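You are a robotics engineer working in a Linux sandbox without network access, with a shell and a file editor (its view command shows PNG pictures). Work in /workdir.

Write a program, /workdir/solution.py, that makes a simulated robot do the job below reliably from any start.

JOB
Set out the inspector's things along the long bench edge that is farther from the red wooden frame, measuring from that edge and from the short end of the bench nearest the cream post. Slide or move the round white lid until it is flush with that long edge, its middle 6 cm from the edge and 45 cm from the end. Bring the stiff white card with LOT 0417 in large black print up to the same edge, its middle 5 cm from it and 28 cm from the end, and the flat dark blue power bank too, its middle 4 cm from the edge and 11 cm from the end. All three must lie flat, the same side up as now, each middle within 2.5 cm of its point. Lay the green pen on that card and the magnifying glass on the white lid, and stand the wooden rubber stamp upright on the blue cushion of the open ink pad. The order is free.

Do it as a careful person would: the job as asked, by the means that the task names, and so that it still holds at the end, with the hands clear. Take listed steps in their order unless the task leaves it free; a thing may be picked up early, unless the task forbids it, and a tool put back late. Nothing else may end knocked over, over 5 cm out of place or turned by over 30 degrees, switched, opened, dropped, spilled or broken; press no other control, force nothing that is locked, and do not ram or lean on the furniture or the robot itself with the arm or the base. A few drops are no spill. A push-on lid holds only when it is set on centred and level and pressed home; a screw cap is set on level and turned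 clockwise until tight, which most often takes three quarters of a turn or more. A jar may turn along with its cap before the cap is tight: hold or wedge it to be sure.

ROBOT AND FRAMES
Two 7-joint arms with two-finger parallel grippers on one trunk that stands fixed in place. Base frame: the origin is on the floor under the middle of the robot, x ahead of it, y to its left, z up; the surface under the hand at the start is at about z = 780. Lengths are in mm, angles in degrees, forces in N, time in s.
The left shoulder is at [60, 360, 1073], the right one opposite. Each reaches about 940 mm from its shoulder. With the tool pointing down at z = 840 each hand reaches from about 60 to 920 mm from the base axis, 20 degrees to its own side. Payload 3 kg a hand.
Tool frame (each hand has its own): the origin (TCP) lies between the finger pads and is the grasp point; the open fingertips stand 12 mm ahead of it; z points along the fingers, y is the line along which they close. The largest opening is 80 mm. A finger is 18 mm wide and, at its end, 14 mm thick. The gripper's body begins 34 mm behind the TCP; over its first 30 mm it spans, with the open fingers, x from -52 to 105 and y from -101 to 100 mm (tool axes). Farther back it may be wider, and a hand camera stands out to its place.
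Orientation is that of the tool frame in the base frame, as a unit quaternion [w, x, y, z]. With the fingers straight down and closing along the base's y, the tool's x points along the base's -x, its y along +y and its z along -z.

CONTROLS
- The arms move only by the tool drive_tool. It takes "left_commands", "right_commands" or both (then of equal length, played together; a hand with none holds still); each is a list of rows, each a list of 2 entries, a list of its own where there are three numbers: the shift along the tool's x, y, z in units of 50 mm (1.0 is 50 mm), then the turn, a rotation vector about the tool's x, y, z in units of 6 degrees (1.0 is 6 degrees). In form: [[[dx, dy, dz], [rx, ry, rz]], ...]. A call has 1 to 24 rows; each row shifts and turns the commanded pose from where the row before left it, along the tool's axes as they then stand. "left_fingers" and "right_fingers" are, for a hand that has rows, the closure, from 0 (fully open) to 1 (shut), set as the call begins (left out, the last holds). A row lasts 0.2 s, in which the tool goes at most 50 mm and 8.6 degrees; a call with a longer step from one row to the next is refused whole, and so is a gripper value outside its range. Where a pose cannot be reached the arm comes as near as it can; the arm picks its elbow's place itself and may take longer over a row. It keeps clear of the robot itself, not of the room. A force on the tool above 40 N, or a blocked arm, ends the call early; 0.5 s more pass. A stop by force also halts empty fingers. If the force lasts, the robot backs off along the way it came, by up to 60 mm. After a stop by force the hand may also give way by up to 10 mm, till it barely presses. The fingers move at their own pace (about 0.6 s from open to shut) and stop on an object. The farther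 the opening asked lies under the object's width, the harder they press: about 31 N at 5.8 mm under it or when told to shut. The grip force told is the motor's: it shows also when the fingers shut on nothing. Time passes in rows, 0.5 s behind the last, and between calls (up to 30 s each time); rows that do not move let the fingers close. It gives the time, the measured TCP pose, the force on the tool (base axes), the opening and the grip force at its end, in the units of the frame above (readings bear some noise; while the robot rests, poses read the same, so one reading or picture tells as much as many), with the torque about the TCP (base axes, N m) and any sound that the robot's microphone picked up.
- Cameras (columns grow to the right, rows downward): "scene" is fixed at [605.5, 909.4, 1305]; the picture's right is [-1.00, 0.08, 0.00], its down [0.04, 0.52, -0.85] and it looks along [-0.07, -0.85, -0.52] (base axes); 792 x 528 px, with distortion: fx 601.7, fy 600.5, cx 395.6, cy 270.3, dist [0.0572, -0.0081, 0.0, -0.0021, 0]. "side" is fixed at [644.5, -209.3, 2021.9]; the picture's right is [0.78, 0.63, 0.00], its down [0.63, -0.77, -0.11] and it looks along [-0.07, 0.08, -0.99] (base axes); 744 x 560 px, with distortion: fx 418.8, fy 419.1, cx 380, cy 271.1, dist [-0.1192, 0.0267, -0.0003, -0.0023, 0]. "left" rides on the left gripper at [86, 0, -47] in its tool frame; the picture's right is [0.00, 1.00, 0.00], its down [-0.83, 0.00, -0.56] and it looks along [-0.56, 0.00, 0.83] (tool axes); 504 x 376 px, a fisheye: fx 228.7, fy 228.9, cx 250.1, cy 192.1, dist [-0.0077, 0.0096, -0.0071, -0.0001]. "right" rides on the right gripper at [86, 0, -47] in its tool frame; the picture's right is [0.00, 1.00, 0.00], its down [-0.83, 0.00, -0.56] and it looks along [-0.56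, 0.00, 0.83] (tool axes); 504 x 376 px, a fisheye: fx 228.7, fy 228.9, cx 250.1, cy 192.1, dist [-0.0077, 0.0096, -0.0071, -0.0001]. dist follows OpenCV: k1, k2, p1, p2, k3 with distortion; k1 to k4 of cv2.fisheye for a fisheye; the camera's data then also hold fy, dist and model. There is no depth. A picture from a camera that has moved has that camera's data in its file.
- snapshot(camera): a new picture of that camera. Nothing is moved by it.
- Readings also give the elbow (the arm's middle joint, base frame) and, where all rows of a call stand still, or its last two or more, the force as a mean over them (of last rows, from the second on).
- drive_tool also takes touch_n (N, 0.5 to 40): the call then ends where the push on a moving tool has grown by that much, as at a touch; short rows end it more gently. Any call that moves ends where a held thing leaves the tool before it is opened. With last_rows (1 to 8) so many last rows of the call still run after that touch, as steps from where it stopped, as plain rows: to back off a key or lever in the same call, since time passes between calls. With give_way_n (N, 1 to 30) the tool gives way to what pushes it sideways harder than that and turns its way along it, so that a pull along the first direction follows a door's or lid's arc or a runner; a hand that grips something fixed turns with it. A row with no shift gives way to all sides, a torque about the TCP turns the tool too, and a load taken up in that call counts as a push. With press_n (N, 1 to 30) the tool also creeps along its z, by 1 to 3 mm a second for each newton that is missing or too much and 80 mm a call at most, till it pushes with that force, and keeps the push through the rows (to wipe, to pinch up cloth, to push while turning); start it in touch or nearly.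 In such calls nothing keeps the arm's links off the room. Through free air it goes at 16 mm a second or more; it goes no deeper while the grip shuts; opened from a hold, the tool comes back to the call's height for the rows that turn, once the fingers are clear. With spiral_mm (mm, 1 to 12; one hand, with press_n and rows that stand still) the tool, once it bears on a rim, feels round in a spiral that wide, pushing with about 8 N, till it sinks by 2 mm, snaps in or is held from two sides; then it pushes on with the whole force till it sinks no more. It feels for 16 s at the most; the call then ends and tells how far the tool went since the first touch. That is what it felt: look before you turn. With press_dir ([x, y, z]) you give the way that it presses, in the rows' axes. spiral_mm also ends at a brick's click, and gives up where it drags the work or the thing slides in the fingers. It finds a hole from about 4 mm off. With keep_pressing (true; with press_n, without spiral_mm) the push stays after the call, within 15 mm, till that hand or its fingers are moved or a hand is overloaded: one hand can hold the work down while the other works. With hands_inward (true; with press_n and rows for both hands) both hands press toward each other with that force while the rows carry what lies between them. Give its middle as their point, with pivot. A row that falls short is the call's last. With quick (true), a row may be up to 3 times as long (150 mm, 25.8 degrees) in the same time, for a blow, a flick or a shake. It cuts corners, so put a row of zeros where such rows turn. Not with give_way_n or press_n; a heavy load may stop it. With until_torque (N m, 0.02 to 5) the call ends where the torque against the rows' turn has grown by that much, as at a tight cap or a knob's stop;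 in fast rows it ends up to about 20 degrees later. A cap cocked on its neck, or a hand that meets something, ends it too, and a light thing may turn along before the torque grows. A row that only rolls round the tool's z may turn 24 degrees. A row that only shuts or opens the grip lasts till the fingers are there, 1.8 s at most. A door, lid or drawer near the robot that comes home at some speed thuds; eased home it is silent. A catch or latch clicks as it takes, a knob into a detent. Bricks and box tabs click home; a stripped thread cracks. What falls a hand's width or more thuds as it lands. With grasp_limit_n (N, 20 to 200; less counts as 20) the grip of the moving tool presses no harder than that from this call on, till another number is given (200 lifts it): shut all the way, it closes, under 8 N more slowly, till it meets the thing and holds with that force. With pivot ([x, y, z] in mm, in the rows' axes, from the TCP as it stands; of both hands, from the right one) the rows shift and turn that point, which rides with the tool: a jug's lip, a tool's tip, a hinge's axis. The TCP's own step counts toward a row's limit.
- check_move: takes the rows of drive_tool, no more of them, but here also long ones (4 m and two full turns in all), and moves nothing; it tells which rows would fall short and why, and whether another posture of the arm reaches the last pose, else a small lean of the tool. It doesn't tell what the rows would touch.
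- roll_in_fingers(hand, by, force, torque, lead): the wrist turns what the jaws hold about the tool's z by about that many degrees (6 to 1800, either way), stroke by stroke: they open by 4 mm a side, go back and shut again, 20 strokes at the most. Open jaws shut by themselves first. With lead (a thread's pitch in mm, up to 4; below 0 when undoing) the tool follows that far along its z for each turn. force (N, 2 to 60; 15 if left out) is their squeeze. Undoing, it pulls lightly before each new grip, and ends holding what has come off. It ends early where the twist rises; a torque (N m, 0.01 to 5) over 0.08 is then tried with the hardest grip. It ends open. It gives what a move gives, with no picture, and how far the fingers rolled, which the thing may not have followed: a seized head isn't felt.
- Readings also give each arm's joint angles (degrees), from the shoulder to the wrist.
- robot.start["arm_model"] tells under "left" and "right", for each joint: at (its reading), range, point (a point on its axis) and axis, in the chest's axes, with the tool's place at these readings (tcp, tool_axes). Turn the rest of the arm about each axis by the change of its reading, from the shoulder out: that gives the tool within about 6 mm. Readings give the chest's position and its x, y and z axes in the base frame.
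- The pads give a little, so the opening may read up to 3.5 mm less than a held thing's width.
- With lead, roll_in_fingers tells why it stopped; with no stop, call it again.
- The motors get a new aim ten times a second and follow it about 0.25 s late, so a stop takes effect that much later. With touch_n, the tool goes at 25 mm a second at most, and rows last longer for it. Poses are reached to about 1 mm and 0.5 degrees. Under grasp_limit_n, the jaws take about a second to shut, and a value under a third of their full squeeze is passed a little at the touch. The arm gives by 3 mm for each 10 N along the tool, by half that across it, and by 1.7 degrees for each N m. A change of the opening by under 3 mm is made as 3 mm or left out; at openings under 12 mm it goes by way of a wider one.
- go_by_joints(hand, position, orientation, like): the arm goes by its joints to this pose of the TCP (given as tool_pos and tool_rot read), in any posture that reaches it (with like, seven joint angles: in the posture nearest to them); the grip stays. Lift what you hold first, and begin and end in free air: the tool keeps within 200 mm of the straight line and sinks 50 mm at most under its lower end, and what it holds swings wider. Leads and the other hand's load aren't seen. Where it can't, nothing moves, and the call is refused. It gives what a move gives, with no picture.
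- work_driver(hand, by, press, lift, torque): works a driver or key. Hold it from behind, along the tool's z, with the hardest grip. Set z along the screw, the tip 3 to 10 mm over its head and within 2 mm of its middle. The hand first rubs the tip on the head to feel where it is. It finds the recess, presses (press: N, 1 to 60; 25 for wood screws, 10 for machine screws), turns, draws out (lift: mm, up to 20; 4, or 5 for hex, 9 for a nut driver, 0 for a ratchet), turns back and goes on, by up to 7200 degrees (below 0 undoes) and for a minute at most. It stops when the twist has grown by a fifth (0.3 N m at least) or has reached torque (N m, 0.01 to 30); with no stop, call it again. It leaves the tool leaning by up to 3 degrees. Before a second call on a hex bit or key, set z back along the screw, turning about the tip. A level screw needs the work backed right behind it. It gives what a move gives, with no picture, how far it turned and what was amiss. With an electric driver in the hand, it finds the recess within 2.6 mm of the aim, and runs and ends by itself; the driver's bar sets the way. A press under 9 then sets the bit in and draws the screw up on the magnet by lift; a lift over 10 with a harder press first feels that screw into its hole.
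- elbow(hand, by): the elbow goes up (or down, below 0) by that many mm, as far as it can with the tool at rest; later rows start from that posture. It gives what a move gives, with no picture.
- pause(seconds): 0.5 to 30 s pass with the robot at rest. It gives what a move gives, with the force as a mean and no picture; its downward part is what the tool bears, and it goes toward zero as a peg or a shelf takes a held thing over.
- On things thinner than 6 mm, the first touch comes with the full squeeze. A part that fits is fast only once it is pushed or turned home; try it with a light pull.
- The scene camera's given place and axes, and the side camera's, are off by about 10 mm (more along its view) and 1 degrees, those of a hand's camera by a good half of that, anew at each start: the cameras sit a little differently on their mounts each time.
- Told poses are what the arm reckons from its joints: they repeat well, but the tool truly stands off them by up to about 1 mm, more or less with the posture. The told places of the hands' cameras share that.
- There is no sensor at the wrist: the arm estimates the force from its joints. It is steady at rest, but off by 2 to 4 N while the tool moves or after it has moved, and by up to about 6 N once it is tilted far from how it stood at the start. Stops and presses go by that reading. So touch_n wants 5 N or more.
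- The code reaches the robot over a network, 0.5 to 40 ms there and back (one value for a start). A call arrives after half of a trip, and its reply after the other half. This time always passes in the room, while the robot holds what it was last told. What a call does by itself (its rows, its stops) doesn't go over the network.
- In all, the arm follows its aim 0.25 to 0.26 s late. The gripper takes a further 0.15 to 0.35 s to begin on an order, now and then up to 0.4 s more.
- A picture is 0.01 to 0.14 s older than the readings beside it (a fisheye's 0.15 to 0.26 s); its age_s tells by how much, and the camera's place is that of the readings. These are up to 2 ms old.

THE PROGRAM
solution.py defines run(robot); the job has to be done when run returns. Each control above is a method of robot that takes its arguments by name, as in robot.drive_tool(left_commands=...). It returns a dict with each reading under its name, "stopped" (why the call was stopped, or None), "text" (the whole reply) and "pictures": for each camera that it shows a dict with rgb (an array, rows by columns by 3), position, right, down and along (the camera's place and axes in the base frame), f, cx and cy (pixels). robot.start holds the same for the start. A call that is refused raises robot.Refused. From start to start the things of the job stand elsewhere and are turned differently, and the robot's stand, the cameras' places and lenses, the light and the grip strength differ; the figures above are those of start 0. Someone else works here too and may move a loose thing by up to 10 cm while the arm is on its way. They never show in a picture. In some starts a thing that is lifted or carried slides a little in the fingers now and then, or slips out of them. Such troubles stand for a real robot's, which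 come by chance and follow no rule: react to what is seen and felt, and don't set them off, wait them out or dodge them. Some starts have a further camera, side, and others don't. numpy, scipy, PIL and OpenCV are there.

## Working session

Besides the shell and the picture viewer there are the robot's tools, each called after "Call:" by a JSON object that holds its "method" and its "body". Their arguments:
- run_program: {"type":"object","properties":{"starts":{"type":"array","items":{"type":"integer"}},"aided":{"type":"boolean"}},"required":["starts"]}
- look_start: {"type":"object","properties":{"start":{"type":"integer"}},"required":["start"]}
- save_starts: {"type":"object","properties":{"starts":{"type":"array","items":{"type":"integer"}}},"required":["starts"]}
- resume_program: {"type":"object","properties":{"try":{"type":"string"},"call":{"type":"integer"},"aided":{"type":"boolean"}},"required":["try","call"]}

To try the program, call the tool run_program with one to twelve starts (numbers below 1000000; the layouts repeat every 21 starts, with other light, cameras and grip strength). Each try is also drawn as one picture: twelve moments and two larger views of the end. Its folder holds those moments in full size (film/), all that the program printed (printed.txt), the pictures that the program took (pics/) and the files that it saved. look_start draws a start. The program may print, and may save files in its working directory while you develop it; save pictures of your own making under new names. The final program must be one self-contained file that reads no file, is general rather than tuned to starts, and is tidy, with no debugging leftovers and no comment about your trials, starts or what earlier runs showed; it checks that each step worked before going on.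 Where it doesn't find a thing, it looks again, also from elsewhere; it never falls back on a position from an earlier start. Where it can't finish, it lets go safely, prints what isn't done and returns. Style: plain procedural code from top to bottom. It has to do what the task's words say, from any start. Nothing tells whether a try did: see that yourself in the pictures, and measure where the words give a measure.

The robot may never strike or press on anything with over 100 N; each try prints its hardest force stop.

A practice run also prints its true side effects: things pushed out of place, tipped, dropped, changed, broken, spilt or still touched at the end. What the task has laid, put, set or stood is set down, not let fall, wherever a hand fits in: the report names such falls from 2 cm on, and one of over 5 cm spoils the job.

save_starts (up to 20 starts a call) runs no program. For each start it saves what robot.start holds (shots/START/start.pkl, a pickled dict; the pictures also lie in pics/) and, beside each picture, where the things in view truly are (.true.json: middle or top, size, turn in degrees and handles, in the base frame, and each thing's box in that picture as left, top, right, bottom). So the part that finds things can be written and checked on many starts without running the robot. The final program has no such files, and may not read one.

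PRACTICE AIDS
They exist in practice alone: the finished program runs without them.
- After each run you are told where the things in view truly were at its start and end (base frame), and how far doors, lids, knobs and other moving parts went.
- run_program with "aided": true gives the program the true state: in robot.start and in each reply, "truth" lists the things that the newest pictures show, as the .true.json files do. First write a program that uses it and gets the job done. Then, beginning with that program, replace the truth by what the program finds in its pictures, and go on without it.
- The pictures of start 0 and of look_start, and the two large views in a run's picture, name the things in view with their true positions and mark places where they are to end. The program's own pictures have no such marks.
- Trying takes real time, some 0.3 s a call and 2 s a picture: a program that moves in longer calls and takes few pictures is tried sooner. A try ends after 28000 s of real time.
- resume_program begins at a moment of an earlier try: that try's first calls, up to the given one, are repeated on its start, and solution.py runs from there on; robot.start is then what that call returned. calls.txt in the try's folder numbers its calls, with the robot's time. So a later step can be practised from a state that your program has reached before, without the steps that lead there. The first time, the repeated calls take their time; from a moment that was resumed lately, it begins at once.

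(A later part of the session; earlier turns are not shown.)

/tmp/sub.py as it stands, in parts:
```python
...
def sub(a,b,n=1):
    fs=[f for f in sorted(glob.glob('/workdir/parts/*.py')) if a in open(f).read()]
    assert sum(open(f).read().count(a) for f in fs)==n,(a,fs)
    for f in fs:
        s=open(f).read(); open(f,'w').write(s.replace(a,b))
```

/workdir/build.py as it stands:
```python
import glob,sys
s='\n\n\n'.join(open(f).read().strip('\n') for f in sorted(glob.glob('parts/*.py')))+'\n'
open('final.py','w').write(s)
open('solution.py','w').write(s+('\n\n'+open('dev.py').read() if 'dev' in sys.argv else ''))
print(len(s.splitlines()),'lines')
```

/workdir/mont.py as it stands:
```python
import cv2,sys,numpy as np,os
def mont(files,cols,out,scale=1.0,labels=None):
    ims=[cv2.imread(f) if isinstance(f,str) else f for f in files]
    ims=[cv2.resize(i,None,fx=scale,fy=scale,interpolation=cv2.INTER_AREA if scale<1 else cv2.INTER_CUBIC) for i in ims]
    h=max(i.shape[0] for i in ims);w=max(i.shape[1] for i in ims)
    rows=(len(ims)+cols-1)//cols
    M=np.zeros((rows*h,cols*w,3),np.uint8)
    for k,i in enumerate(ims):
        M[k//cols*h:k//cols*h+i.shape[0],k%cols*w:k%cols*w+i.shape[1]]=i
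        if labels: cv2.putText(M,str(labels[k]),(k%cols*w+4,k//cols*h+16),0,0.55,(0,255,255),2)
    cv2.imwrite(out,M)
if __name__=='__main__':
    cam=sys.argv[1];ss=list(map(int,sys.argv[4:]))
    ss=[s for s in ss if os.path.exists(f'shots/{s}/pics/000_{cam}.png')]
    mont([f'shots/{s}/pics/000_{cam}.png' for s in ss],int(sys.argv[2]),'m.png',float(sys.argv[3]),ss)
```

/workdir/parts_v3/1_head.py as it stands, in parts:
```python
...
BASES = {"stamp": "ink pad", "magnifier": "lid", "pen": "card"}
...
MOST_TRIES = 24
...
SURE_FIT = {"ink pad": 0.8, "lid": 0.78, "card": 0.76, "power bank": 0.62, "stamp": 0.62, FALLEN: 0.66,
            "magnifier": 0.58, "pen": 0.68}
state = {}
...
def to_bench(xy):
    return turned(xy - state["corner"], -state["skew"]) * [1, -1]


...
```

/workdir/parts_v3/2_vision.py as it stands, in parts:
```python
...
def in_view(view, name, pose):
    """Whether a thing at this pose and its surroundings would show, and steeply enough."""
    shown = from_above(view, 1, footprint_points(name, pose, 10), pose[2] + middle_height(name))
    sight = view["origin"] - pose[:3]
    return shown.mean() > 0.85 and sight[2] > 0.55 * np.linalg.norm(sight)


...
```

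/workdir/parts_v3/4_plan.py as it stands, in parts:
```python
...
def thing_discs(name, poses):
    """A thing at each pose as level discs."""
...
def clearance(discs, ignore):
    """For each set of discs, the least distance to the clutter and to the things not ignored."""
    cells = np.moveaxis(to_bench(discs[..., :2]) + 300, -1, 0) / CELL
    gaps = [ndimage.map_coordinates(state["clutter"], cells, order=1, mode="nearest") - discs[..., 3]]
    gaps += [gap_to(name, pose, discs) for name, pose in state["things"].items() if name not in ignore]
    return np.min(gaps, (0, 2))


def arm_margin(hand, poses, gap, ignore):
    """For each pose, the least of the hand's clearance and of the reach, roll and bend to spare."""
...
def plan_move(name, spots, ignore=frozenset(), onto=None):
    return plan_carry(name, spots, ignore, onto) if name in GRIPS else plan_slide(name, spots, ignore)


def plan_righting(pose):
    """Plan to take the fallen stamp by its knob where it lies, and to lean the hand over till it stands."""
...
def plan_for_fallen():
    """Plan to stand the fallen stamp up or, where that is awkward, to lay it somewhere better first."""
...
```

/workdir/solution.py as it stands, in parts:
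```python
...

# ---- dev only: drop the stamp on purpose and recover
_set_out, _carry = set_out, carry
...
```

View /workdir/m.png

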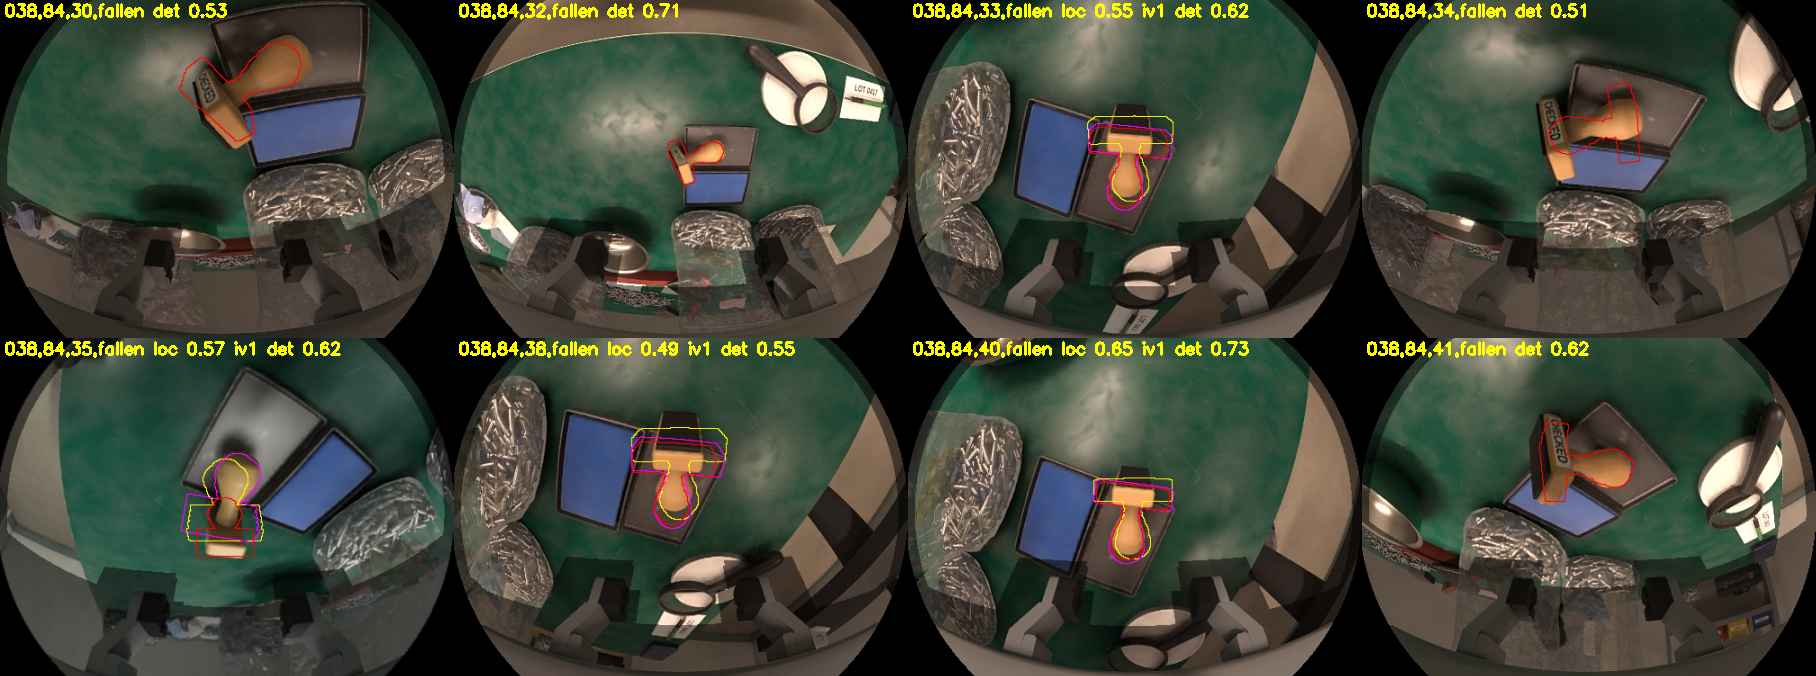

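```bash
cd /workdir && python3 build.py && cat > slips.py <<'E'
import glob,re,collections
c=collections.Counter(); n=0; seen=set()
for f in sorted(glob.glob('runs/*/dev.txt')):
    run=f.split('/')[1]
    if 'drop the stamp on purpose' in open(f.replace('dev.txt','solution.py')).read() and run!='038_start84': continue
    L=open(f).read().splitlines(); n+=1; name=None
    for i,l in enumerate(L):
        if l.startswith('PLAN'): name=re.match(r'PLAN (.*?) (left|right)',l).group(1)
        if 'held thing left' in l:
            c[name]+=1
            if 'stamp' in name: print(run,name,[x.split('->')[1] for x in L[i-1:i+3] if 'TRUE stamp' in x])
print(n,c)
E
python3 slips.py; cat dev.py | head -70
```

```text
1210 lines
# ---- dev only
import pickle, time as _time
np.set_printoptions(suppress=True, precision=1, linewidth=220)
_TN={'lid':'lid','card':'inspection card','power bank':'power bank','stamp':'rubber stamp','magnifier':'magnifying glass','pen':'pen','ink pad':'ink pad'}
_log=open('dev.txt','w'); _T={}; _O={}; _VIEWS=[]
def _p(*a): print(*a,file=_log,flush=True)
class _Proxy:
    def __init__(s,r): s.r=r; s.start=r.start; s.Refused=r.Refused; s.n=0
    def __getattr__(s,k):
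        def f(**a):
            s.n+=1; r=getattr(s.r,k)(**a)
            for j,t in enumerate(r.get('truth',[])):
                if t['name'] not in _TN.values() and 'centre' in t:
                    new=np.array([*t['centre'],t.get('yaw',0)]); olds=_O.setdefault(t['name'],[])
                    if not any(np.abs((new-o)/[1,1,1,4]).max()<2.5 for o in olds):
                        if len(olds)>=(3 if 'pin'==t['name'][-3:] else 1): _p('      CLUTTER',t['name'],olds[-1],'->',new)
                        olds.append(new)
                for n,tn in _TN.items():
                    if t['name']==tn and (('top' in t)==(n=='ink pad')):
                        c=t.get('centre',t.get('top')); new=np.array([*c,t['yaw'],t.get('tilt',0)])
                        if n in _T and np.abs(new-_T[n]).max()>1.5: _p('      TRUE',n,_T[n],'->',new)
                        _T[n]=new
            if k=='drive_tool':
                h='left' if 'left_commands' in a else 'right'
                _p(f"    {s.n} t{r['time']:.0f} {h[0]} n{len(a[h+'_commands'])}",{x:y for x,y in a.items() if 'comm' not in x} or '',np.array(r[h+'_tool_pos']),'F',np.array(r[h+'_force']),'gap',r[h+'_finger_gap'],'q7',r[h+'_joint angles'][6],('TOUCH' if 'as was asked' in r['stopped'] else 'STOP '+r['stopped'][:110]) if r['stopped'] else '', r.get('sound') or '')
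            return r
        return f
_observe,_next_plan,_run,_snapshot=observe,next_plan,run,snapshot
_agreed=agreed_sightings; _SURVEY=[]
def agreed_sightings(views):
    _SURVEY[:]=[{k:v[k] for k in('hand','picture','tcp','tool','gap')} for v in views]
    return _agreed(views)
def observe(view):
    before={n:p.copy() for n,p in state['things'].items()}
    _VIEWS.append(dict(view={k:view[k] for k in('hand','picture','tcp','tool','gap')},before=before,truth=dict(_T)))
    seen=_observe(view); out=[]
    for n in LOOKS:
        p=state['things'].get(n)
        if p is None:
            if n!=FALLEN and not is_found(n): out.append(n+' MISSING')
        elif n in seen and (n not in before or np.abs(p-before[n]).max()>0):
            out.append(f"{n} {to_bench(p[:2])} z{p[2]-TABLE:.0f} y{p[3]:.0f}"+(f" s{seen[n]:.2f}" if n==FALLEN else '')+(f" e{p[:2]-_T[n][:2]}" if n in _T else ''))
    _p(f'  look#{len(_VIEWS)-1}','; '.join(out)); return seen
_still=still_there; _CLOSE=[]
def snapshot(robot,hand):
    state['lastview']=_snapshot(robot,hand); return state['lastview']
def still_there(robot,hand,name):
    before={n:p.copy() for n,p in state['things'].items()}; r=_still(robot,hand,name); v=state['lastview']
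    _VIEWS.append(dict(view={k:v[k] for k in('hand','picture','tcp','tool','gap')},before=before,truth=dict(_T),close=name))
    p,sc=fit(v,name,before[name])
    _p(f'  close#{len(_VIEWS)-1} {name} {r} score {sc:.2f} shift {np.linalg.norm((p-before[name])[:2]):.1f} true {np.linalg.norm(_T[name][:2]-before[name][:2]) if name in _T else 0:.1f}')
    return r
def next_plan():
    t=_time.time(); p=_next_plan()
    if p: _p(f"PLAN {p['name']} {p['hand']} m{p['margin']:.1f} c{p['cost']:.1f} from",to_bench(p['start'][:2]),p['start'][2:]-[TABLE,0,0],'to',to_bench(p['end'][:2]),p['end'][2:]-[TABLE,0,0],'spot',to_bench(p['spot'][:2]),round(p['spot'][3]),('route',[to_bench(q[:2]).round().tolist() for q in p['route'][1:-1]],round(p['route'][0][2]-TABLE)) if 'route' in p else '',f'{_time.time()-t:.1f}s')
    else: _p('PLAN none')
    return p
def run(robot):
    px=_Proxy(robot)
    try: _run(px)
    finally:
        pickle.dump(dict(views=_VIEWS,survey=_SURVEY,state={k:v for k,v in state.items() if k not in('templates','readings','lastview')}),open('dev.pkl','wb'))
    print('calls',px.n,'time',state['readings']['time'],'tries',list(state['tries'].values()),'searches',state['searches'])Traceback (most recent call last):
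  File "/workdir/slips.py", line 8, in <module>
    if l.startswith('PLAN'): name=re.match(r'PLAN (.*?) (left|right)',l).group(1)
                                  ^^^^^^^^^^^^^^^^^^^^^^^^^^^^^^^^^^^^^^^^^^^^
AttributeError: 'NoneType' object has no attribute 'group'
```

Call:
{"method": "run_program", "body": {"starts": [114,115,116,117,118,119,120,121,122,123,124,125]}}

```text
start 114: the program ran to its end; ended at 410 s after 198 calls; force stops 0; side effects: none; picture: runs/039_start114/film.png
truly, at the start (base frame, mm): lid middle [550.0, 90.0, 785.0], turned 90.0 degrees; bare bench strip top [480.0, -120.0, 780.0], turned 90.0 degrees; inspection card middle [424.0, 320.0, 780.0], turned 90.0 degrees; power bank middle [607.0, 310.0, 787.0], turned 90.0 degrees; pen middle [390.0, -130.0, 785.0], turned 90.0 degrees; magnifying glass middle [435.0, -508.0, 789.0], turned -51.0 degrees; rubber stamp middle [581.0, -333.0, 819.0], turned 26.0 degrees; ink pad top [507.0, -118.0, 794.0], turned -5.0 degrees; green-slip bag middle [685.0, -52.0, 895.0], turned 90.0 degrees; steel bowl middle [730.0, -260.0, 809.0], turned 90.0 degrees; rejected pin middle [716.0, -260.0, 788.0], turned 84.0 degrees; rejected pin middle [730.0, -258.0, 788.0], turned -85.0 degrees; ink pad middle [510.0, -82.0, 788.0], turned -5.0 degrees; rejected pin middle [744.0, -263.0, 788.0], turned 98.0 degrees; blue-slip bag middle [685.0, 112.0, 910.0], turned 90.0 degrees; large pin bag middle [775.0, -458.0, 910.0], turned 90.0 degrees
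truly, at the end (base frame, mm): lid middle [411.0, 50.0, 785.0], turned 92.0 degrees; bare bench strip top [480.0, -120.0, 780.0], turned 90.0 degrees; inspection card middle [401.0, 220.0, 780.0], turned 91.0 degrees; power bank middle [389.0, 387.0, 787.0], turned 90.0 degrees; pen middle [402.0, 220.0, 786.0], turned 91.0 degrees; magnifying glass middle [408.0, 46.0, 798.0], turned 61.0 degrees; rubber stamp middle [504.0, -116.0, 833.0], turned -2.0 degrees; ink pad top [507.0, -118.0, 794.0], turned -5.0 degrees; stud bag middle [468.0, -897.0, 880.0], turned 90.0 degrees; collar bag middle [667.0, -698.0, 815.0], turned 90.0 degrees; blue rag middle [679.0, -720.0, 813.0], its own corners [[742.0, -817.0, 783.0], [767.0, -657.0, 781.0], [630.0, -631.0, 796.0], [592.0, -777.0, 782.0]], 68% lying open
truly, parts that move: fan rotor turns from 0 (shut) to 360 (open) degrees: -0 at the start, -0 to -0 on the way, -0 at the end
All six things are set out.

start 115: the program ran to its end; ended at 414 s after 206 calls; force stops 0; side effects: none; picture: runs/039_start115/film.png
truly, at the start (base frame, mm): lid middle [550.0, 40.0, 785.0], turned 90.0 degrees; bare bench strip top [480.0, -170.0, 780.0], turned 90.0 degrees; inspection card middle [431.0, 376.0, 780.0], turned 90.0 degrees; power bank middle [564.0, 389.0, 787.0], turned 90.0 degrees; pen middle [418.0, -203.0, 785.0], turned 8.0 degrees; magnifying glass middle [551.0, -474.0, 789.0], turned -162.0 degrees; rubber stamp middle [604.0, -238.0, 819.0], turned 116.0 degrees; ink pad top [586.0, -110.0, 794.0], turned 90.0 degrees; green-slip bag middle [685.0, -102.0, 895.0], turned 90.0 degrees; steel bowl middle [730.0, -310.0, 809.0], turned 90.0 degrees; ink pad middle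 [550.0, -110.0, 788.0], turned 90.0 degrees; rejected pin middle [716.0, -310.0, 788.0], turned 84.0 degrees; rejected pin middle [730.0, -308.0, 788.0], turned -85.0 degrees; rejected pin middle [744.0, -313.0, 788.0], turned 98.0 degrees; blue-slip bag middle [685.0, 62.0, 910.0], turned 90.0 degrees; large pin bag middle [775.0, -508.0, 910.0], turned 90.0 degrees
truly, at the end (base frame, mm): lid middle [412.0, -2.0, 785.0], turned 92.0 degrees; bare bench strip top [480.0, -170.0, 780.0], turned 90.0 degrees; inspection card middle [401.0, 171.0, 780.0], turned 92.0 degrees; power bank middle [389.0, 339.0, 787.0], turned 90.0 degrees; pen middle [402.0, 168.0, 785.0], turned 91.0 degrees; magnifying glass middle [413.0, 6.0, 798.0], turned -105.0 degrees; rubber stamp middle [583.0, -112.0, 833.0], turned 91.0 degrees; ink pad top [586.0, -110.0, 794.0], turned 90.0 degrees; stud bag middle [468.0, -947.0, 880.0], turned 90.0 degrees; collar bag middle [667.0, -748.0, 815.0], turned 90.0 degrees
All six things are set out.

start 116: the program ran to its end; ended at 365 s after 178 calls; force stops 1, the hardest at 40 N; side effects: none; picture: runs/039_start116/film.png
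truly, at the start (base frame, mm): lid middle [550.0, 90.0, 785.0], turned 90.0 degrees; bare bench strip top [480.0, -120.0, 780.0], turned 90.0 degrees; inspection card middle [408.0, 389.0, 780.0], turned 90.0 degrees; power bank middle [540.0, 429.0, 787.0], turned 90.0 degrees; pen middle [363.0, -121.0, 785.0], turned -89.0 degrees; magnifying glass middle [466.0, -241.0, 789.0], turned -92.0 degrees; rubber stamp middle [615.0, -347.0, 819.0], turned -81.0 degrees; ink pad top [490.0, -42.0, 794.0], turned -94.0 degrees; blue-slip bag middle [685.0, 111.0, 910.0], turned 90.0 degrees; ink pad middle [526.0, -45.0, 788.0], turned -94.0 degrees; black desk fan plug middle [844.0, 255.0, 915.0], turned 90.0 degrees; green-slip bag middle [685.0, -53.0, 895.0], turned 90.0 degrees; black desk fan cord middle [875.0, 253.0, 813.0]
truly, at the end (base frame, mm): lid middle [407.0, 62.0, 785.0], turned 90.0 degrees; bare bench strip top [480.0, -120.0, 780.0], turned 90.0 degrees; inspection card middle [399.0, 218.0, 780.0], turned 91.0 degrees; power bank middle [389.0, 391.0, 787.0], turned 90.0 degrees; pen middle [400.0, 221.0, 786.0], turned -89.0 degrees; magnifying glass middle [411.0, 67.0, 798.0], turned -120.0 degrees; rubber stamp middle [488.0, -37.0, 833.0], turned -95.0 degrees; ink pad top [490.0, -42.0, 794.0], turned -94.0 degrees; stud bag middle [467.0, -897.0, 880.0], turned 90.0 degrees; collar bag middle [667.0, -699.0, 815.0], turned 90.0 degrees; blue rag middle [679.0, -721.0, 813.0], its own corners [[742.0, -817.0, 783.0], [767.0, -658.0, 781.0], [630.0, -631.0, 796.0], [592.0, -778.0, 782.0]], 68% lying open
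truly, parts that move: fan rotor turns from 0 (shut) to 360 (open) degrees: -0 at the start, -0 to -0 on the way, -0 at the end
All six things are set out.

start 117: the program ran to its end; ended at 383 s after 194 calls; force stops 0; side effects: none; picture: runs/039_start117/film.png
truly, at the start (base frame, mm): lid middle [600.0, 140.0, 785.0], turned 90.0 degrees; bare bench strip top [530.0, -70.0, 780.0], turned 90.0 degrees; inspection card middle [480.0, 402.0, 780.0], turned 90.0 degrees; power bank middle [641.0, 378.0, 787.0], turned 90.0 degrees; pen middle [440.0, -80.0, 785.0], turned 90.0 degrees; magnifying glass middle [534.0, -397.0, 789.0], turned 43.0 degrees; rubber stamp middle [590.0, -123.0, 819.0], turned 25.0 degrees; ink pad top [617.0, -5.0, 794.0], turned 101.0 degrees; green-slip bag middle [735.0, -2.0, 895.0], turned 90.0 degrees; ink pad middle [581.0, -12.0, 788.0], turned 101.0 degrees; steel bowl middle [780.0, -210.0, 809.0], turned 90.0 degrees; rejected pin middle [766.0, -210.0, 788.0], turned 84.0 degrees; rejected pin middle [780.0, -208.0, 788.0], turned -85.0 degrees; rejected pin middle [794.0, -213.0, 788.0], turned 98.0 degrees; blue-slip bag middle [735.0, 162.0, 910.0], turned 90.0 degrees; large pin bag middle [825.0, -408.0, 910.0], turned 90.0 degrees
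truly, at the end (base frame, mm): lid middle [461.0, 98.0, 785.0], turned 89.0 degrees; bare bench strip top [530.0, -70.0, 780.0], turned 90.0 degrees; inspection card middle [450.0, 269.0, 780.0], turned 91.0 degrees; power bank middle [440.0, 444.0, 787.0], turned 90.0 degrees; pen middle [452.0, 271.0, 786.0], turned 91.0 degrees; magnifying glass middle [458.0, 93.0, 798.0], turned 59.0 degrees; rubber stamp middle [615.0, -4.0, 833.0], turned -79.0 degrees; ink pad top [617.0, -5.0, 794.0], turned 101.0 degrees; stud bag middle [518.0, -847.0, 880.0], turned 90.0 degrees
truly, parts that move: fan rotor turns from 0 (shut) to 360 (open) degrees: -0 at the start, -0 to -0 on the way, -0 at the end
All six things are set out.

start 118: the program ran to its end; ended at 354 s after 180 calls; force stops 0; side effects: none; picture: runs/039_start118/film.png
truly, at the start (base frame, mm): lid middle [550.0, 90.0, 785.0], turned 90.0 degrees; bare bench strip top [480.0, -120.0, 780.0], turned 90.0 degrees; inspection card middle [421.0, 315.0, 780.0], turned 90.0 degrees; power bank middle [574.0, 254.0, 787.0], turned 90.0 degrees; pen middle [408.0, -111.0, 785.0], turned 77.0 degrees; magnifying glass middle [432.0, -342.0, 789.0], turned 3.0 degrees; rubber stamp middle [568.0, -356.0, 819.0], turned -107.0 degrees; ink pad top [567.0, -106.0, 794.0], turned -176.0 degrees; steel bowl middle [730.0, -260.0, 809.0], turned 90.0 degrees; rejected pin middle [716.0, -260.0, 788.0], turned 84.0 degrees; rejected pin middle [730.0, -258.0, 788.0], turned -85.0 degrees; rejected pin middle [744.0, -263.0, 788.0], turned 98.0 degrees; green-slip bag middle [685.0, -53.0, 895.0], turned 90.0 degrees; large pin bag middle [774.0, -459.0, 910.0], turned 90.0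 degrees; ink pad middle [569.0, -142.0, 788.0], turned -176.0 degrees; blue-slip bag middle [685.0, 111.0, 910.0], turned 90.0 degrees
truly, at the end (base frame, mm): lid middle [412.0, 49.0, 785.0], turned 91.0 degrees; bare bench strip top [480.0, -120.0, 780.0], turned 90.0 degrees; inspection card middle [401.0, 219.0, 780.0], turned 96.0 degrees; power bank middle [390.0, 388.0, 787.0], turned 90.0 degrees; pen middle [402.0, 219.0, 786.0], turned 96.0 degrees; magnifying glass middle [408.0, 43.0, 798.0], turned 59.0 degrees; rubber stamp middle [562.0, -104.0, 833.0], turned 179.0 degrees; ink pad top [567.0, -106.0, 794.0], turned -177.0 degrees; stud bag middle [467.0, -897.0, 880.0], turned 90.0 degrees; collar bag middle [667.0, -699.0, 815.0], turned 90.0 degrees; blue rag middle [679.0, -721.0, 813.0], its own corners [[742.0, -817.0, 783.0], [767.0, -658.0, 781.0], [630.0, -631.0, 796.0], [592.0, -778.0, 782.0]], 68% lying open
truly, parts that move: fan rotor turns from 0 (shut) to 360 (open) degrees: -0 at the start, -0 to -0 on the way, -0 at the end
All six things are set out.

start 119: the program ran to its end; ended at 359 s after 176 calls; force stops 0; side effects: none; picture: runs/039_start119/film.png
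truly, at the start (base frame, mm): lid middle [550.0, 90.0, 785.0], turned 90.0 degrees; bare bench strip top [480.0, -120.0, 780.0], turned 90.0 degrees; inspection card middle [432.0, 288.0, 780.0], turned 90.0 degrees; power bank middle [602.0, 365.0, 787.0], turned 90.0 degrees; pen middle [359.0, -223.0, 785.0], turned -90.0 degrees; magnifying glass middle [439.0, -364.0, 789.0], turned -82.0 degrees; rubber stamp middle [578.0, -248.0, 819.0], turned 109.0 degrees; ink pad top [484.0, -93.0, 794.0], turned -117.0 degrees; green-slip bag middle [685.0, -52.0, 895.0], turned 90.0 degrees; steel bowl middle [730.0, -260.0, 809.0], turned 90.0 degrees; blue-slip bag middle [685.0, 112.0, 910.0], turned 90.0 degrees; rejected pin middle [716.0, -260.0, 788.0], turned 84.0 degrees; rejected pin middle [730.0, -258.0, 788.0], turned -85.0 degrees; rejected pin middle [744.0, -263.0, 788.0], turned 98.0 degrees; ink pad middle [516.0, -110.0, 788.0], turned -117.0 degrees; large pin bag middle [775.0, -458.0, 910.0], turned 90.0 degrees
truly, at the end (base frame, mm): lid middle [411.0, 47.0, 785.0], turned 91.0 degrees; bare bench strip top [480.0, -120.0, 780.0], turned 90.0 degrees; inspection card middle [401.0, 219.0, 780.0], turned 90.0 degrees; power bank middle [390.0, 387.0, 787.0], turned 90.0 degrees; pen middle [400.0, 222.0, 786.0], turned -90.0 degrees; magnifying glass middle [412.0, 55.0, 798.0], turned -104.0 degrees; rubber stamp middle [485.0, -92.0, 833.0], turned 60.0 degrees; ink pad top [484.0, -93.0, 794.0], turned -117.0 degrees; stud bag middle [468.0, -897.0, 880.0], turned 90.0 degrees; collar bag middle [667.0, -698.0, 815.0], turned 90.0 degrees; blue rag middle [679.0, -720.0, 813.0], its own corners [[742.0, -817.0, 783.0], [767.0, -657.0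, 781.0], [630.0, -631.0, 796.0], [592.0, -777.0, 782.0]], 68% lying open
truly, parts that move: fan rotor turns from 0 (shut) to 360 (open) degrees: -0 at the start, -0 to -0 on the way, -0 at the end
All six things are set out.

start 120: the program ran to its end; ended at 359 s after 175 calls; force stops 0; side effects: none; picture: runs/039_start120/film.png
truly, at the start (base frame, mm): lid middle [750.0, 90.0, 785.0], turned 90.0 degrees; bare bench strip top [680.0, -120.0, 780.0], turned 90.0 degrees; inspection card middle [660.0, 348.0, 780.0], turned 90.0 degrees; power bank middle [788.0, 382.0, 787.0], turned 90.0 degrees; pen middle [601.0, -142.0, 785.0], turned -126.0 degrees; magnifying glass middle [636.0, -359.0, 789.0], turned -78.0 degrees; rubber stamp middle [799.0, -297.0, 819.0], turned -175.0 degrees; ink pad top [758.0, -139.0, 794.0], turned 25.0 degrees; ink pad middle [743.0, -106.0, 788.0], turned 25.0 degrees; green-slip bag middle [885.0, -53.0, 895.0], turned 90.0 degrees; steel bowl middle [930.0, -260.0, 809.0], turned 90.0 degrees; rejected pin middle [916.0, -260.0, 788.0], turned 84.0 degrees; blue-slip bag middle [885.0, 111.0, 910.0], turned 90.0 degrees; rejected pin middle [930.0, -258.0, 788.0], turned -85.0 degrees; rejected pin middle [944.0, -263.0, 788.0], turned 98.0 degrees
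truly, at the end (base frame, mm): lid middle [615.0, 49.0, 785.0], turned 90.0 degrees; bare bench strip top [680.0, -120.0, 780.0], turned 90.0 degrees; inspection card middle [602.0, 219.0, 780.0], turned 89.0 degrees; power bank middle [591.0, 388.0, 787.0], turned 90.0 degrees; pen middle [602.0, 220.0, 786.0], turned -91.0 degrees; magnifying glass middle [611.0, 56.0, 798.0], turned -61.0 degrees; rubber stamp middle [757.0, -141.0, 833.0], turned -157.0 degrees; ink pad top [758.0, -139.0, 794.0], turned 25.0 degrees
truly, parts that move: fan rotor turns from 0 (shut) to 360 (open) degrees: -0 at the start, -0 to -0 on the way, -0 at the end
All six things are set out.

start 121: the program ran to its end; ended at 547 s after 268 calls; force stops 0; side effects: none; picture: runs/039_start121/film.png
truly, at the start (base frame, mm): lid middle [600.0, 90.0, 785.0], turned 90.0 degrees; bare bench strip top [530.0, -120.0, 780.0], turned 90.0 degrees; inspection card middle [661.0, 356.0, 780.0], turned 90.0 degrees; power bank middle [525.0, 405.0, 787.0], turned 90.0 degrees; pen middle [501.0, -173.0, 785.0], turned -12.0 degrees; magnifying glass middle [530.0, -529.0, 789.0], turned 138.0 degrees; rubber stamp middle [494.0, -289.0, 819.0], turned 39.0 degrees; ink pad top [636.0, -60.0, 794.0], turned 90.0 degrees; green-slip bag middle [735.0, -52.0, 895.0], turned 90.0 degrees; ink pad middle [600.0, -60.0, 788.0], turned 90.0 degrees; steel bowl middle [780.0, -260.0, 809.0], turned 90.0 degrees; rejected pin middle [766.0, -260.0, 788.0], turned 84.0 degrees; rejected pin middle [780.0, -258.0, 788.0], turned -85.0 degrees; blue-slip bag middle [735.0, 112.0, 910.0], turned 90.0 degrees; rejected pin middle [794.0, -263.0, 788.0], turned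 98.0 degrees; black desk fan plug middle [894.0, 255.0, 915.0], turned 90.0 degrees
truly, at the end (base frame, mm): lid middle [462.0, 52.0, 785.0], turned 88.0 degrees; bare bench strip top [530.0, -120.0, 780.0], turned 90.0 degrees; inspection card middle [450.0, 220.0, 780.0], turned 91.0 degrees; power bank middle [438.0, 390.0, 787.0], turned 90.0 degrees; pen middle [450.0, 224.0, 786.0], turned -89.0 degrees; magnifying glass middle [459.0, 42.0, 798.0], turned 75.0 degrees; rubber stamp middle [633.0, -56.0, 833.0], turned 95.0 degrees; ink pad top [636.0, -60.0, 794.0], turned 90.0 degrees; stud bag middle [518.0, -897.0, 880.0], turned 90.0 degrees
truly, parts that move: fan rotor turns from 0 (shut) to 360 (open) degrees: -0 at the start, -0 to -0 on the way, -0 at the end
All six things are set out.

start 122: the program ran to its end; ended at 357 s after 170 calls; force stops 0; side effects: none; picture: runs/039_start122/film.png
truly, at the start (base frame, mm): lid middle [550.0, 90.0, 785.0], turned 90.0 degrees; bare bench strip top [480.0, -120.0, 780.0], turned 90.0 degrees; inspection card middle [398.0, 294.0, 780.0], turned 90.0 degrees; power bank middle [542.0, 333.0, 787.0], turned 90.0 degrees; pen middle [390.0, -130.0, 785.0], turned 90.0 degrees; magnifying glass middle [525.0, -318.0, 789.0], turned 7.0 degrees; rubber stamp middle [609.0, -212.0, 819.0], turned -55.0 degrees; ink pad top [586.0, -60.0, 794.0], turned 90.0 degrees; steel bowl middle [730.0, -260.0, 809.0], turned 90.0 degrees; rejected pin middle [716.0, -260.0, 788.0], turned 84.0 degrees; rejected pin middle [730.0, -258.0, 788.0], turned -85.0 degrees; rejected pin middle [744.0, -263.0, 788.0], turned 98.0 degrees; green-slip bag middle [685.0, -52.0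, 895.0], turned 90.0 degrees; ink pad middle [550.0, -60.0, 788.0], turned 90.0 degrees; large pin bag middle [775.0, -458.0, 910.0], turned 90.0 degrees; blue-slip bag middle [685.0, 112.0, 910.0], turned 90.0 degrees
truly, at the end (base frame, mm): lid middle [412.0, 49.0, 785.0], turned 92.0 degrees; bare bench strip top [480.0, -120.0, 780.0], turned 90.0 degrees; inspection card middle [401.0, 222.0, 780.0], turned 90.0 degrees; power bank middle [391.0, 388.0, 787.0], turned 89.0 degrees; pen middle [404.0, 222.0, 786.0], turned 90.0 degrees; magnifying glass middle [408.0, 43.0, 798.0], turned 60.0 degrees; rubber stamp middle [581.0, -60.0, 833.0], turned -91.0 degrees; ink pad top [586.0, -60.0, 794.0], turned 90.0 degrees; stud bag middle [468.0, -897.0, 880.0], turned 90.0 degrees; collar bag middle [667.0, -698.0, 815.0], turned 90.0 degrees; blue rag middle [679.0, -720.0, 813.0], its own corners [[742.0, -817.0, 783.0], [767.0, -657.0, 781.0], [630.0, -631.0, 796.0], [592.0, -777.0, 782.0]], 68% lying open
truly, parts that move: fan rotor turns from 0 (shut) to 360 (open) degrees: -0 at the start, -0 to -0 on the way, -0 at the end
All six things are set out.

start 123: the program ran to its end; ended at 424 s after 202 calls; force stops 0; side effects: none; picture: runs/039_start123/film.png
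truly, at the start (base frame, mm): lid middle [550.0, 90.0, 785.0], turned 90.0 degrees; bare bench strip top [480.0, -120.0, 780.0], turned 90.0 degrees; inspection card middle [407.0, 376.0, 780.0], turned 90.0 degrees; power bank middle [556.0, 233.0, 787.0], turned 90.0 degrees; pen middle [417.0, -160.0, 785.0], turned -158.0 degrees; magnifying glass middle [530.0, -302.0, 789.0], turned -174.0 degrees; rubber stamp middle [420.0, -59.0, 819.0], turned 170.0 degrees; ink pad top [586.0, -60.0, 794.0], turned 90.0 degrees; green-slip bag middle [685.0, -52.0, 895.0], turned 90.0 degrees; ink pad middle [550.0, -60.0, 788.0], turned 90.0 degrees; steel bowl middle [730.0, -260.0, 809.0], turned 90.0 degrees; rejected pin middle [716.0, -260.0, 788.0], turned 84.0 degrees; rejected pin middle [730.0, -258.0, 788.0], turned -85.0 degrees; rejected pin middle [744.0, -263.0, 788.0], turned 98.0 degrees; blue-slip bag middle [685.0, 112.0, 910.0], turned 90.0 degrees; large pin bag middle [775.0, -458.0, 910.0], turned 90.0 degrees
truly, at the end (base frame, mm): lid middle [412.0, 50.0, 785.0], turned 91.0 degrees; bare bench strip top [480.0, -120.0, 780.0], turned 90.0 degrees; inspection card middle [400.0, 220.0, 780.0], turned 97.0 degrees; power bank middle [390.0, 389.0, 787.0], turned 90.0 degrees; pen middle [400.0, 219.0, 786.0], turned -84.0 degrees; magnifying glass middle [416.0, 54.0, 798.0], turned -136.0 degrees; rubber stamp middle [579.0, -60.0, 833.0], turned -92.0 degrees; ink pad top [586.0, -60.0, 794.0], turned 90.0 degrees; stud bag middle [468.0, -897.0, 880.0], turned 90.0 degrees; collar bag middle [667.0, -698.0, 815.0], turned 90.0 degrees; blue rag middle [679.0, -720.0, 813.0], its own corners [[742.0, -817.0, 783.0], [767.0, -657.0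, 781.0], [630.0, -631.0, 796.0], [592.0, -777.0, 782.0]], 68% lying open
truly, parts that move: fan rotor turns from 0 (shut) to 360 (open) degrees: -0 at the start, -0 to -0 on the way, -0 at the end
All six things are set out.

start 124: the program ran to its end; ended at 427 s after 206 calls; force stops 0; side effects: none; picture: runs/039_start124/film.png
truly, at the start (base frame, mm): lid middle [750.0, 90.0, 785.0], turned 90.0 degrees; bare bench strip top [680.0, -120.0, 780.0], turned 90.0 degrees; inspection card middle [610.0, 325.0, 780.0], turned 90.0 degrees; power bank middle [777.0, 252.0, 787.0], turned 90.0 degrees; pen middle [747.0, -162.0, 785.0], turned 12.0 degrees; magnifying glass middle [635.0, -382.0, 789.0], turned 145.0 degrees; rubber stamp middle [630.0, -136.0, 819.0], turned 94.0 degrees; ink pad top [786.0, -60.0, 794.0], turned 90.0 degrees; ink pad middle [750.0, -60.0, 788.0], turned 90.0 degrees; green-slip bag middle [885.0, -52.0, 895.0], turned 90.0 degrees; blue-slip bag middle [885.0, 112.0, 910.0], turned 90.0 degrees; steel bowl middle [930.0, -260.0, 809.0], turned 90.0 degrees; rejected pin middle [916.0, -260.0, 788.0], turned 84.0 degrees; rejected pin middle [930.0, -258.0, 788.0], turned -85.0 degrees; rejected pin middle [944.0, -263.0, 788.0], turned 98.0 degrees
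truly, at the end (base frame, mm): lid middle [613.0, 48.0, 785.0], turned 93.0 degrees; bare bench strip top [680.0, -120.0, 780.0], turned 90.0 degrees; inspection card middle [600.0, 218.0, 780.0], turned 90.0 degrees; power bank middle [591.0, 387.0, 787.0], turned 89.0 degrees; pen middle [599.0, 213.0, 786.0], turned 91.0 degrees; magnifying glass middle [610.0, 38.0, 798.0], turned 75.0 degrees; rubber stamp middle [780.0, -53.0, 833.0], turned 97.0 degrees; ink pad top [786.0, -60.0, 794.0], turned 90.0 degrees
truly, parts that move: fan rotor turns from 0 (shut) to 360 (open) degrees: -0 at the start, -0 to -0 on the way, -0 at the end
All six things are set out.

start 125: the program ran to its end; ended at 383 s after 197 calls; force stops 0; side effects: none; picture: runs/039_start125/film.png
truly, at the start (base frame, mm): lid middle [600.0, 90.0, 785.0], turned 90.0 degrees; bare bench strip top [530.0, -120.0, 780.0], turned 90.0 degrees; inspection card middle [536.0, 226.0, 780.0], turned 90.0 degrees; power bank middle [582.0, 432.0, 787.0], turned 90.0 degrees; pen middle [509.0, -230.0, 785.0], turned -134.0 degrees; magnifying glass middle [559.0, -400.0, 789.0], turned -22.0 degrees; rubber stamp middle [620.0, -214.0, 819.0], turned -133.0 degrees; ink pad top [574.0, -35.0, 794.0], turned -164.0 degrees; green-slip bag middle [735.0, -52.0, 895.0], turned 90.0 degrees; blue-slip bag middle [735.0, 112.0, 910.0], turned 90.0 degrees; steel bowl middle [780.0, -260.0, 809.0], turned 90.0 degrees; rejected pin middle [766.0, -260.0, 788.0], turned 84.0 degrees; rejected pin middle [780.0, -258.0, 788.0], turned -85.0 degrees; ink pad middle [584.0, -70.0, 788.0], turned -164.0 degrees; rejected pin middle [794.0, -263.0, 788.0], turned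 98.0 degrees; large pin bag middle [825.0, -458.0, 910.0], turned 90.0 degrees
truly, at the end (base frame, mm): lid middle [462.0, 49.0, 785.0], turned 91.0 degrees; bare bench strip top [530.0, -120.0, 780.0], turned 90.0 degrees; inspection card middle [451.0, 219.0, 780.0], turned 90.0 degrees; power bank middle [439.0, 391.0, 787.0], turned 90.0 degrees; pen middle [448.0, 223.0, 786.0], turned -90.0 degrees; magnifying glass middle [457.0, 42.0, 798.0], turned 60.0 degrees; rubber stamp middle [569.0, -35.0, 833.0], turned -161.0 degrees; ink pad top [574.0, -35.0, 794.0], turned -164.0 degrees; stud bag middle [518.0, -897.0, 880.0], turned 90.0 degrees
All six things are set out.
```

```bash
cd /workdir && cp solution.py good_039.py && sed -i "s/if l.startswith('PLAN'):/if l.startswith('PLAN') and 'none' not in l:/" slips.py && python3 slips.py; head -c 600 runs/039_start116/calls.txt; grep -n -i "stop\|force" runs/039_start116/calls.txt | grep -v "as was asked" | head -5 | cut -c1-400
```

```text
019_start55 stamp [' [ 566. -317.  819. -122.    0.]']
021_start73 stamp [' [ 500. -235.  795.  108.   89.]']
036_start84 stamp [' [ 709. -273.  795.  -52.   89.]']
036_start95 stamp [' [ 505. -276.  819.  -87.    0.]']
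038_start84 stamp [' [ 728. -127.  819.  -73.   75.]', ' [718. -94. 805. 106. 104.]']
101 Counter({'magnifier': 11, 'power bank': 7, 'stamp': 5, 'pen': 4})
1 3.8 s drive_tool
2 5.6 s drive_tool
3 6.3 s drive_tool
4 8.1 s drive_tool
5 8.1 s snapshot
6 10.3 s drive_tool
7 10.4 s snapshot
8 12.6 s drive_tool
9 15.9 s drive_tool
10 15.9 s snapshot
11 19.4 s drive_tool
12 19.4 s snapshot
13 22.6 s drive_tool
14 22.6 s snapshot
15 25.9 s drive_tool
16 25.9 s snapshot
17 29.3 s drive_tool
18 29.3 s snapshot
19 32.7 s drive_tool
20 36.1 s drive_tool
21 36.1 s snapshot
22 39.5 s drive_tool
23 39.6 s snapshot
24 43.0 s drive_tool
25 43.0 s snapshot
26 74.9 s drive_tool
27 75.0 s snapshot
28 76.6 s drive_tool
29 80.5 s drive_tool
30 80.5 s snapshot
31 82.5 
```

View /workdir/runs/039_start116/film.png

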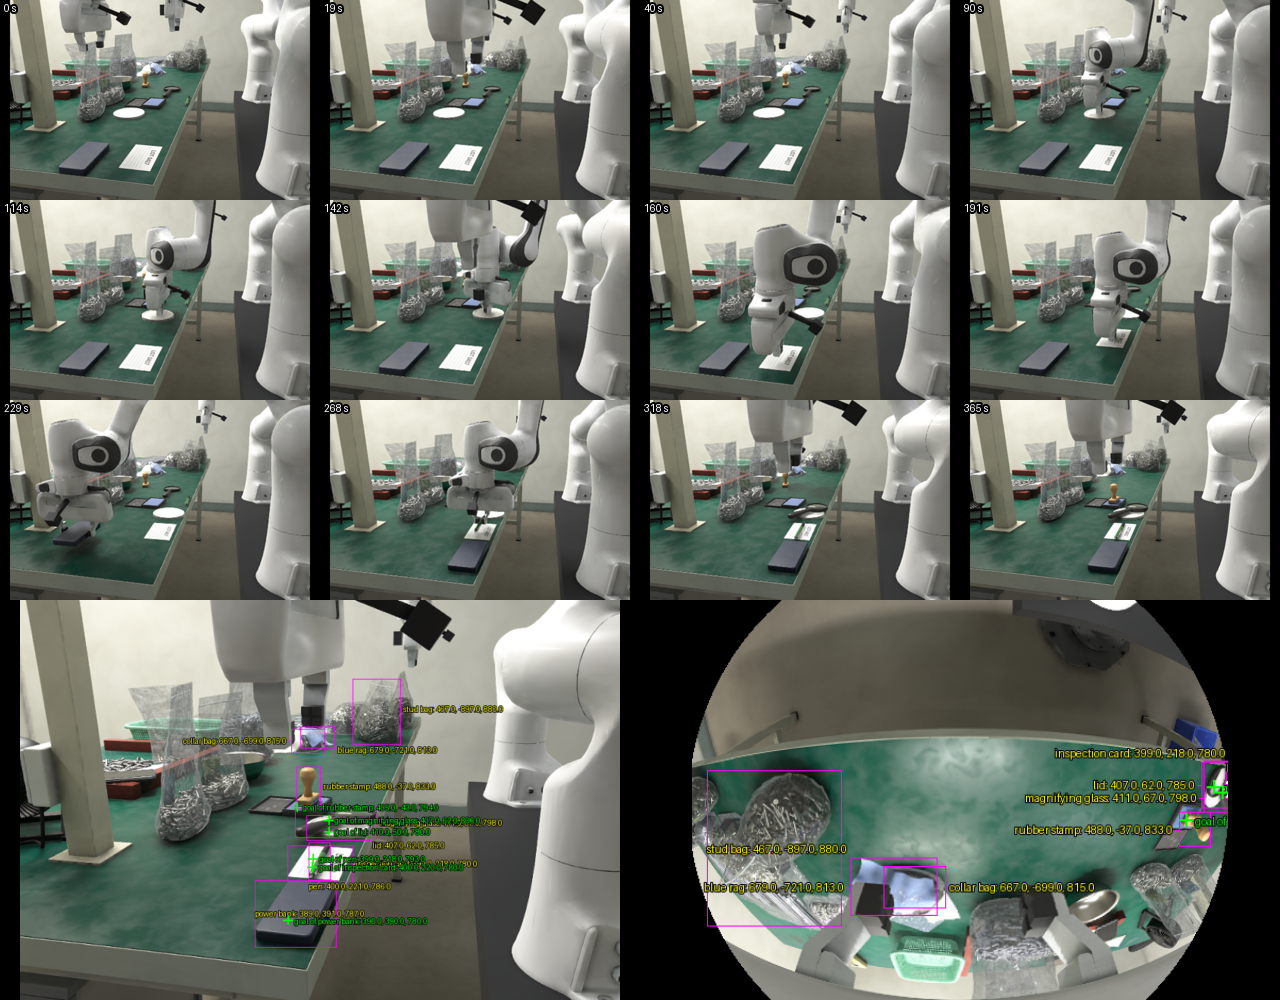

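```bash
cd /workdir && rm -rf parts_v4 && cp -r parts parts_v4 && cat /tmp/sub.py && cat > /tmp/e.py <<'E'
from sub import sub
sub('''FALLEN = "fallen stamp"  # the stamp on its side counts as a thing of its own, with its origin in the knob
TWINS = {"stamp": FALLEN, FALLEN: "stamp"}
LOOSE = {*BASES, FALLEN}
''','''# A toppled stamp lies on a long side of its block or is propped on a short one. Either way
# it counts as a thing of its own, with its origin in the knob.
FALLEN, PROPPED = TOPPLED = ("fallen stamp", "propped stamp")
STAMPS = {"stamp", *TOPPLED}
LOOSE = {*BASES, *TOPPLED}
''')
sub('''# (x, y, z, half length, half width, corner radius, wall thickness or 0 if solid).
''','''# (x, y, z, half length, half width, corner radius, wall thickness or 0 if solid).
LYING_HANDLE = [(x, 15 + rise * r, share * r)
                for x, r in ((0, 15.5), (-9, 13.5), (-18, 10), (-27, 7.5), (-36, 8))
                for rise, share in ((-0.7, 0.7), (0, 1), (0.7, 0.7))]
''')
sub('''        + [(x, 0, 15 + rise * r, share * r, share * r, share * r, 0)
           for x, r in ((0, 15.5), (-9, 13.5), (-18, 10), (-27, 7.5), (-36, 8))
           for rise, share in ((-0.7, 0.7), (0, 1), (0.7, 0.7))],
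    },
''','''        + [(x, 0, z, r, r, r, 0) for x, z, r in LYING_HANDLE],
    },
    PROPPED: {
        "pale": [(0.36 * z - 56.5, 0, z, 9, 14.5, 2, 0) for z in range(4, 63, 8)]
        + [(0.94 * x, 0, z - 0.34 * x, r, r, r, 0) for x, z, r in LYING_HANDLE],
    },
''')
sub('''    "magnifier": [(52.5, 0, 42, 42, 42, 16)''','''    PROPPED: [(-45, 0, 20, 15, 2, 65), (-10, 0, 26, 15.5, 15, 36)],
    "magnifier": [(52.5, 0, 42, 42, 42, 16)''')
sub('''    "magnifier": [(opening, 16, 2,''','''    PROPPED: [(56, 30, 36, (-40,), (0,), (0, 180)), (56, 31, 3, (0,), (0,), (0, 180))],
    "magnifier": [(opening, 16, 2,''')
sub('''SURE_FIT = {"ink pad": 0.8, "lid": 0.78, "card": 0.76, "power bank": 0.62, "stamp": 0.62, FALLEN: 0.66,
            "magnifier": 0.58, "pen": 0.68}''','''SURE_FIT = {"ink pad": 0.8, "lid": 0.78, "card": 0.76, "power bank": 0.62, "stamp": 0.62, FALLEN: 0.66,
            PROPPED: 0.66, "magnifier": 0.58, "pen": 0.68}''')
sub('''def observe(view):''','''def twins(name):
    """The other ways in which the same thing may stand or lie."""
    return STAMPS - {name} if name in STAMPS else set()


def observe(view):''')
sub('''        twin = TWINS.get(name)
        if twin in things and not in_view(view, twin, things[twin]):
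''','''        if not all(in_view(view, twin, things[twin]) for twin in twins(name) & things.keys()):
''')
sub('''        if (found or (overlap > SURE_FIT[name] and not taken)) and overlap > seen.get(twin, 0):
            things.pop(twin, None)
''','''        outdone = any(seen.get(twin, 0) > overlap for twin in twins(name))
        if (found or (overlap > SURE_FIT[name] and not taken)) and not outdone:
            for twin in twins(name):
                things.pop(twin, None)
''')
sub('''    return name in state["things"] or TWINS.get(name) in state["things"]''','''    return not state["things"].keys().isdisjoint({name, *twins(name)})''')
sub('''def plan_righting(pose):
    """Plan to take the fallen stamp by its knob where it lies, and to lean the hand over till it stands."""''','''def plan_righting(name, pose):
    """Plan to take the toppled stamp by its knob where it lies, and to lean the hand over till it stands."""''')
sub('''    room = min(clearance(thing_discs(FALLEN, pose[None]), {FALLEN})[0], to_bench(pose[:2])[0] - 40,
               clearance(thing_discs("stamp", pose[None] + [0, 0, 0, 90]), {FALLEN})[0])''','''    standing = pose + [0, 0, 0, 90 if name == FALLEN else 0]
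    room = min(clearance(thing_discs(name, pose[None]), {name})[0], to_bench(pose[:2])[0] - 40,
               clearance(thing_discs("stamp", standing[None]), {name})[0])''')
sub('''arm_margin(hand, arc, gap, {FALLEN}), room)''','''arm_margin(hand, arc, gap, {name}), room)''')
sub('''"margin": margins.min(), "name": FALLEN, "hand": hand,''','''"margin": margins.min(), "name": name, "hand": hand,''')
sub('''def plan_for_fallen():
    """Plan to stand the fallen stamp up or, where that is awkward, to lay it somewhere better first."""
    pose = state["things"][FALLEN]
    plan = plan_righting(pose)''','''def plan_for_toppled(name):
    """Plan to stand the toppled stamp up or, where that is awkward, to lay it somewhere better first."""
    pose = state["things"][name]
    plan = plan_righting(name, pose)''')
sub('''2 * plan_righting(spot)["cost"]''','''2 * plan_righting(name, spot)["cost"]''')
sub('''    return plan_move(FALLEN, spots[''','''    return plan_move(name, spots[''')
sub('''    if FALLEN in state["things"] and state["tries"][FALLEN] < MOST_TRIES:
        plans.append(plan_for_fallen())
''','''    plans += [plan_for_toppled(name) for name in TOPPLED
              if name in state["things"] and state["tries"][name] < MOST_TRIES]
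''')
E
cd /tmp && python3 e.py && cd /workdir && sed -i "s/if n!=FALLEN and not is_found(n)/if n not in TOPPLED and not is_found(n)/; s/if n==FALLEN else ''/if n in TOPPLED else ''/" dev.py && python3 build.py dev && python3 rv.py 038,84,30,propped 038,84,32,propped 038,84,33,propped 038,84,34,propped 038,84,35,propped 038,84,38,propped 038,84,40,propped 038,84,41,propped
```

```text
import glob
def sub(a,b,n=1):
    fs=[f for f in sorted(glob.glob('/workdir/parts/*.py')) if a in open(f).read()]
    assert sum(open(f).read().count(a) for f in fs)==n,(a,fs)
    for f in fs:
        s=open(f).read(); open(f,'w').write(s.replace(a,b))
1226 lines
```

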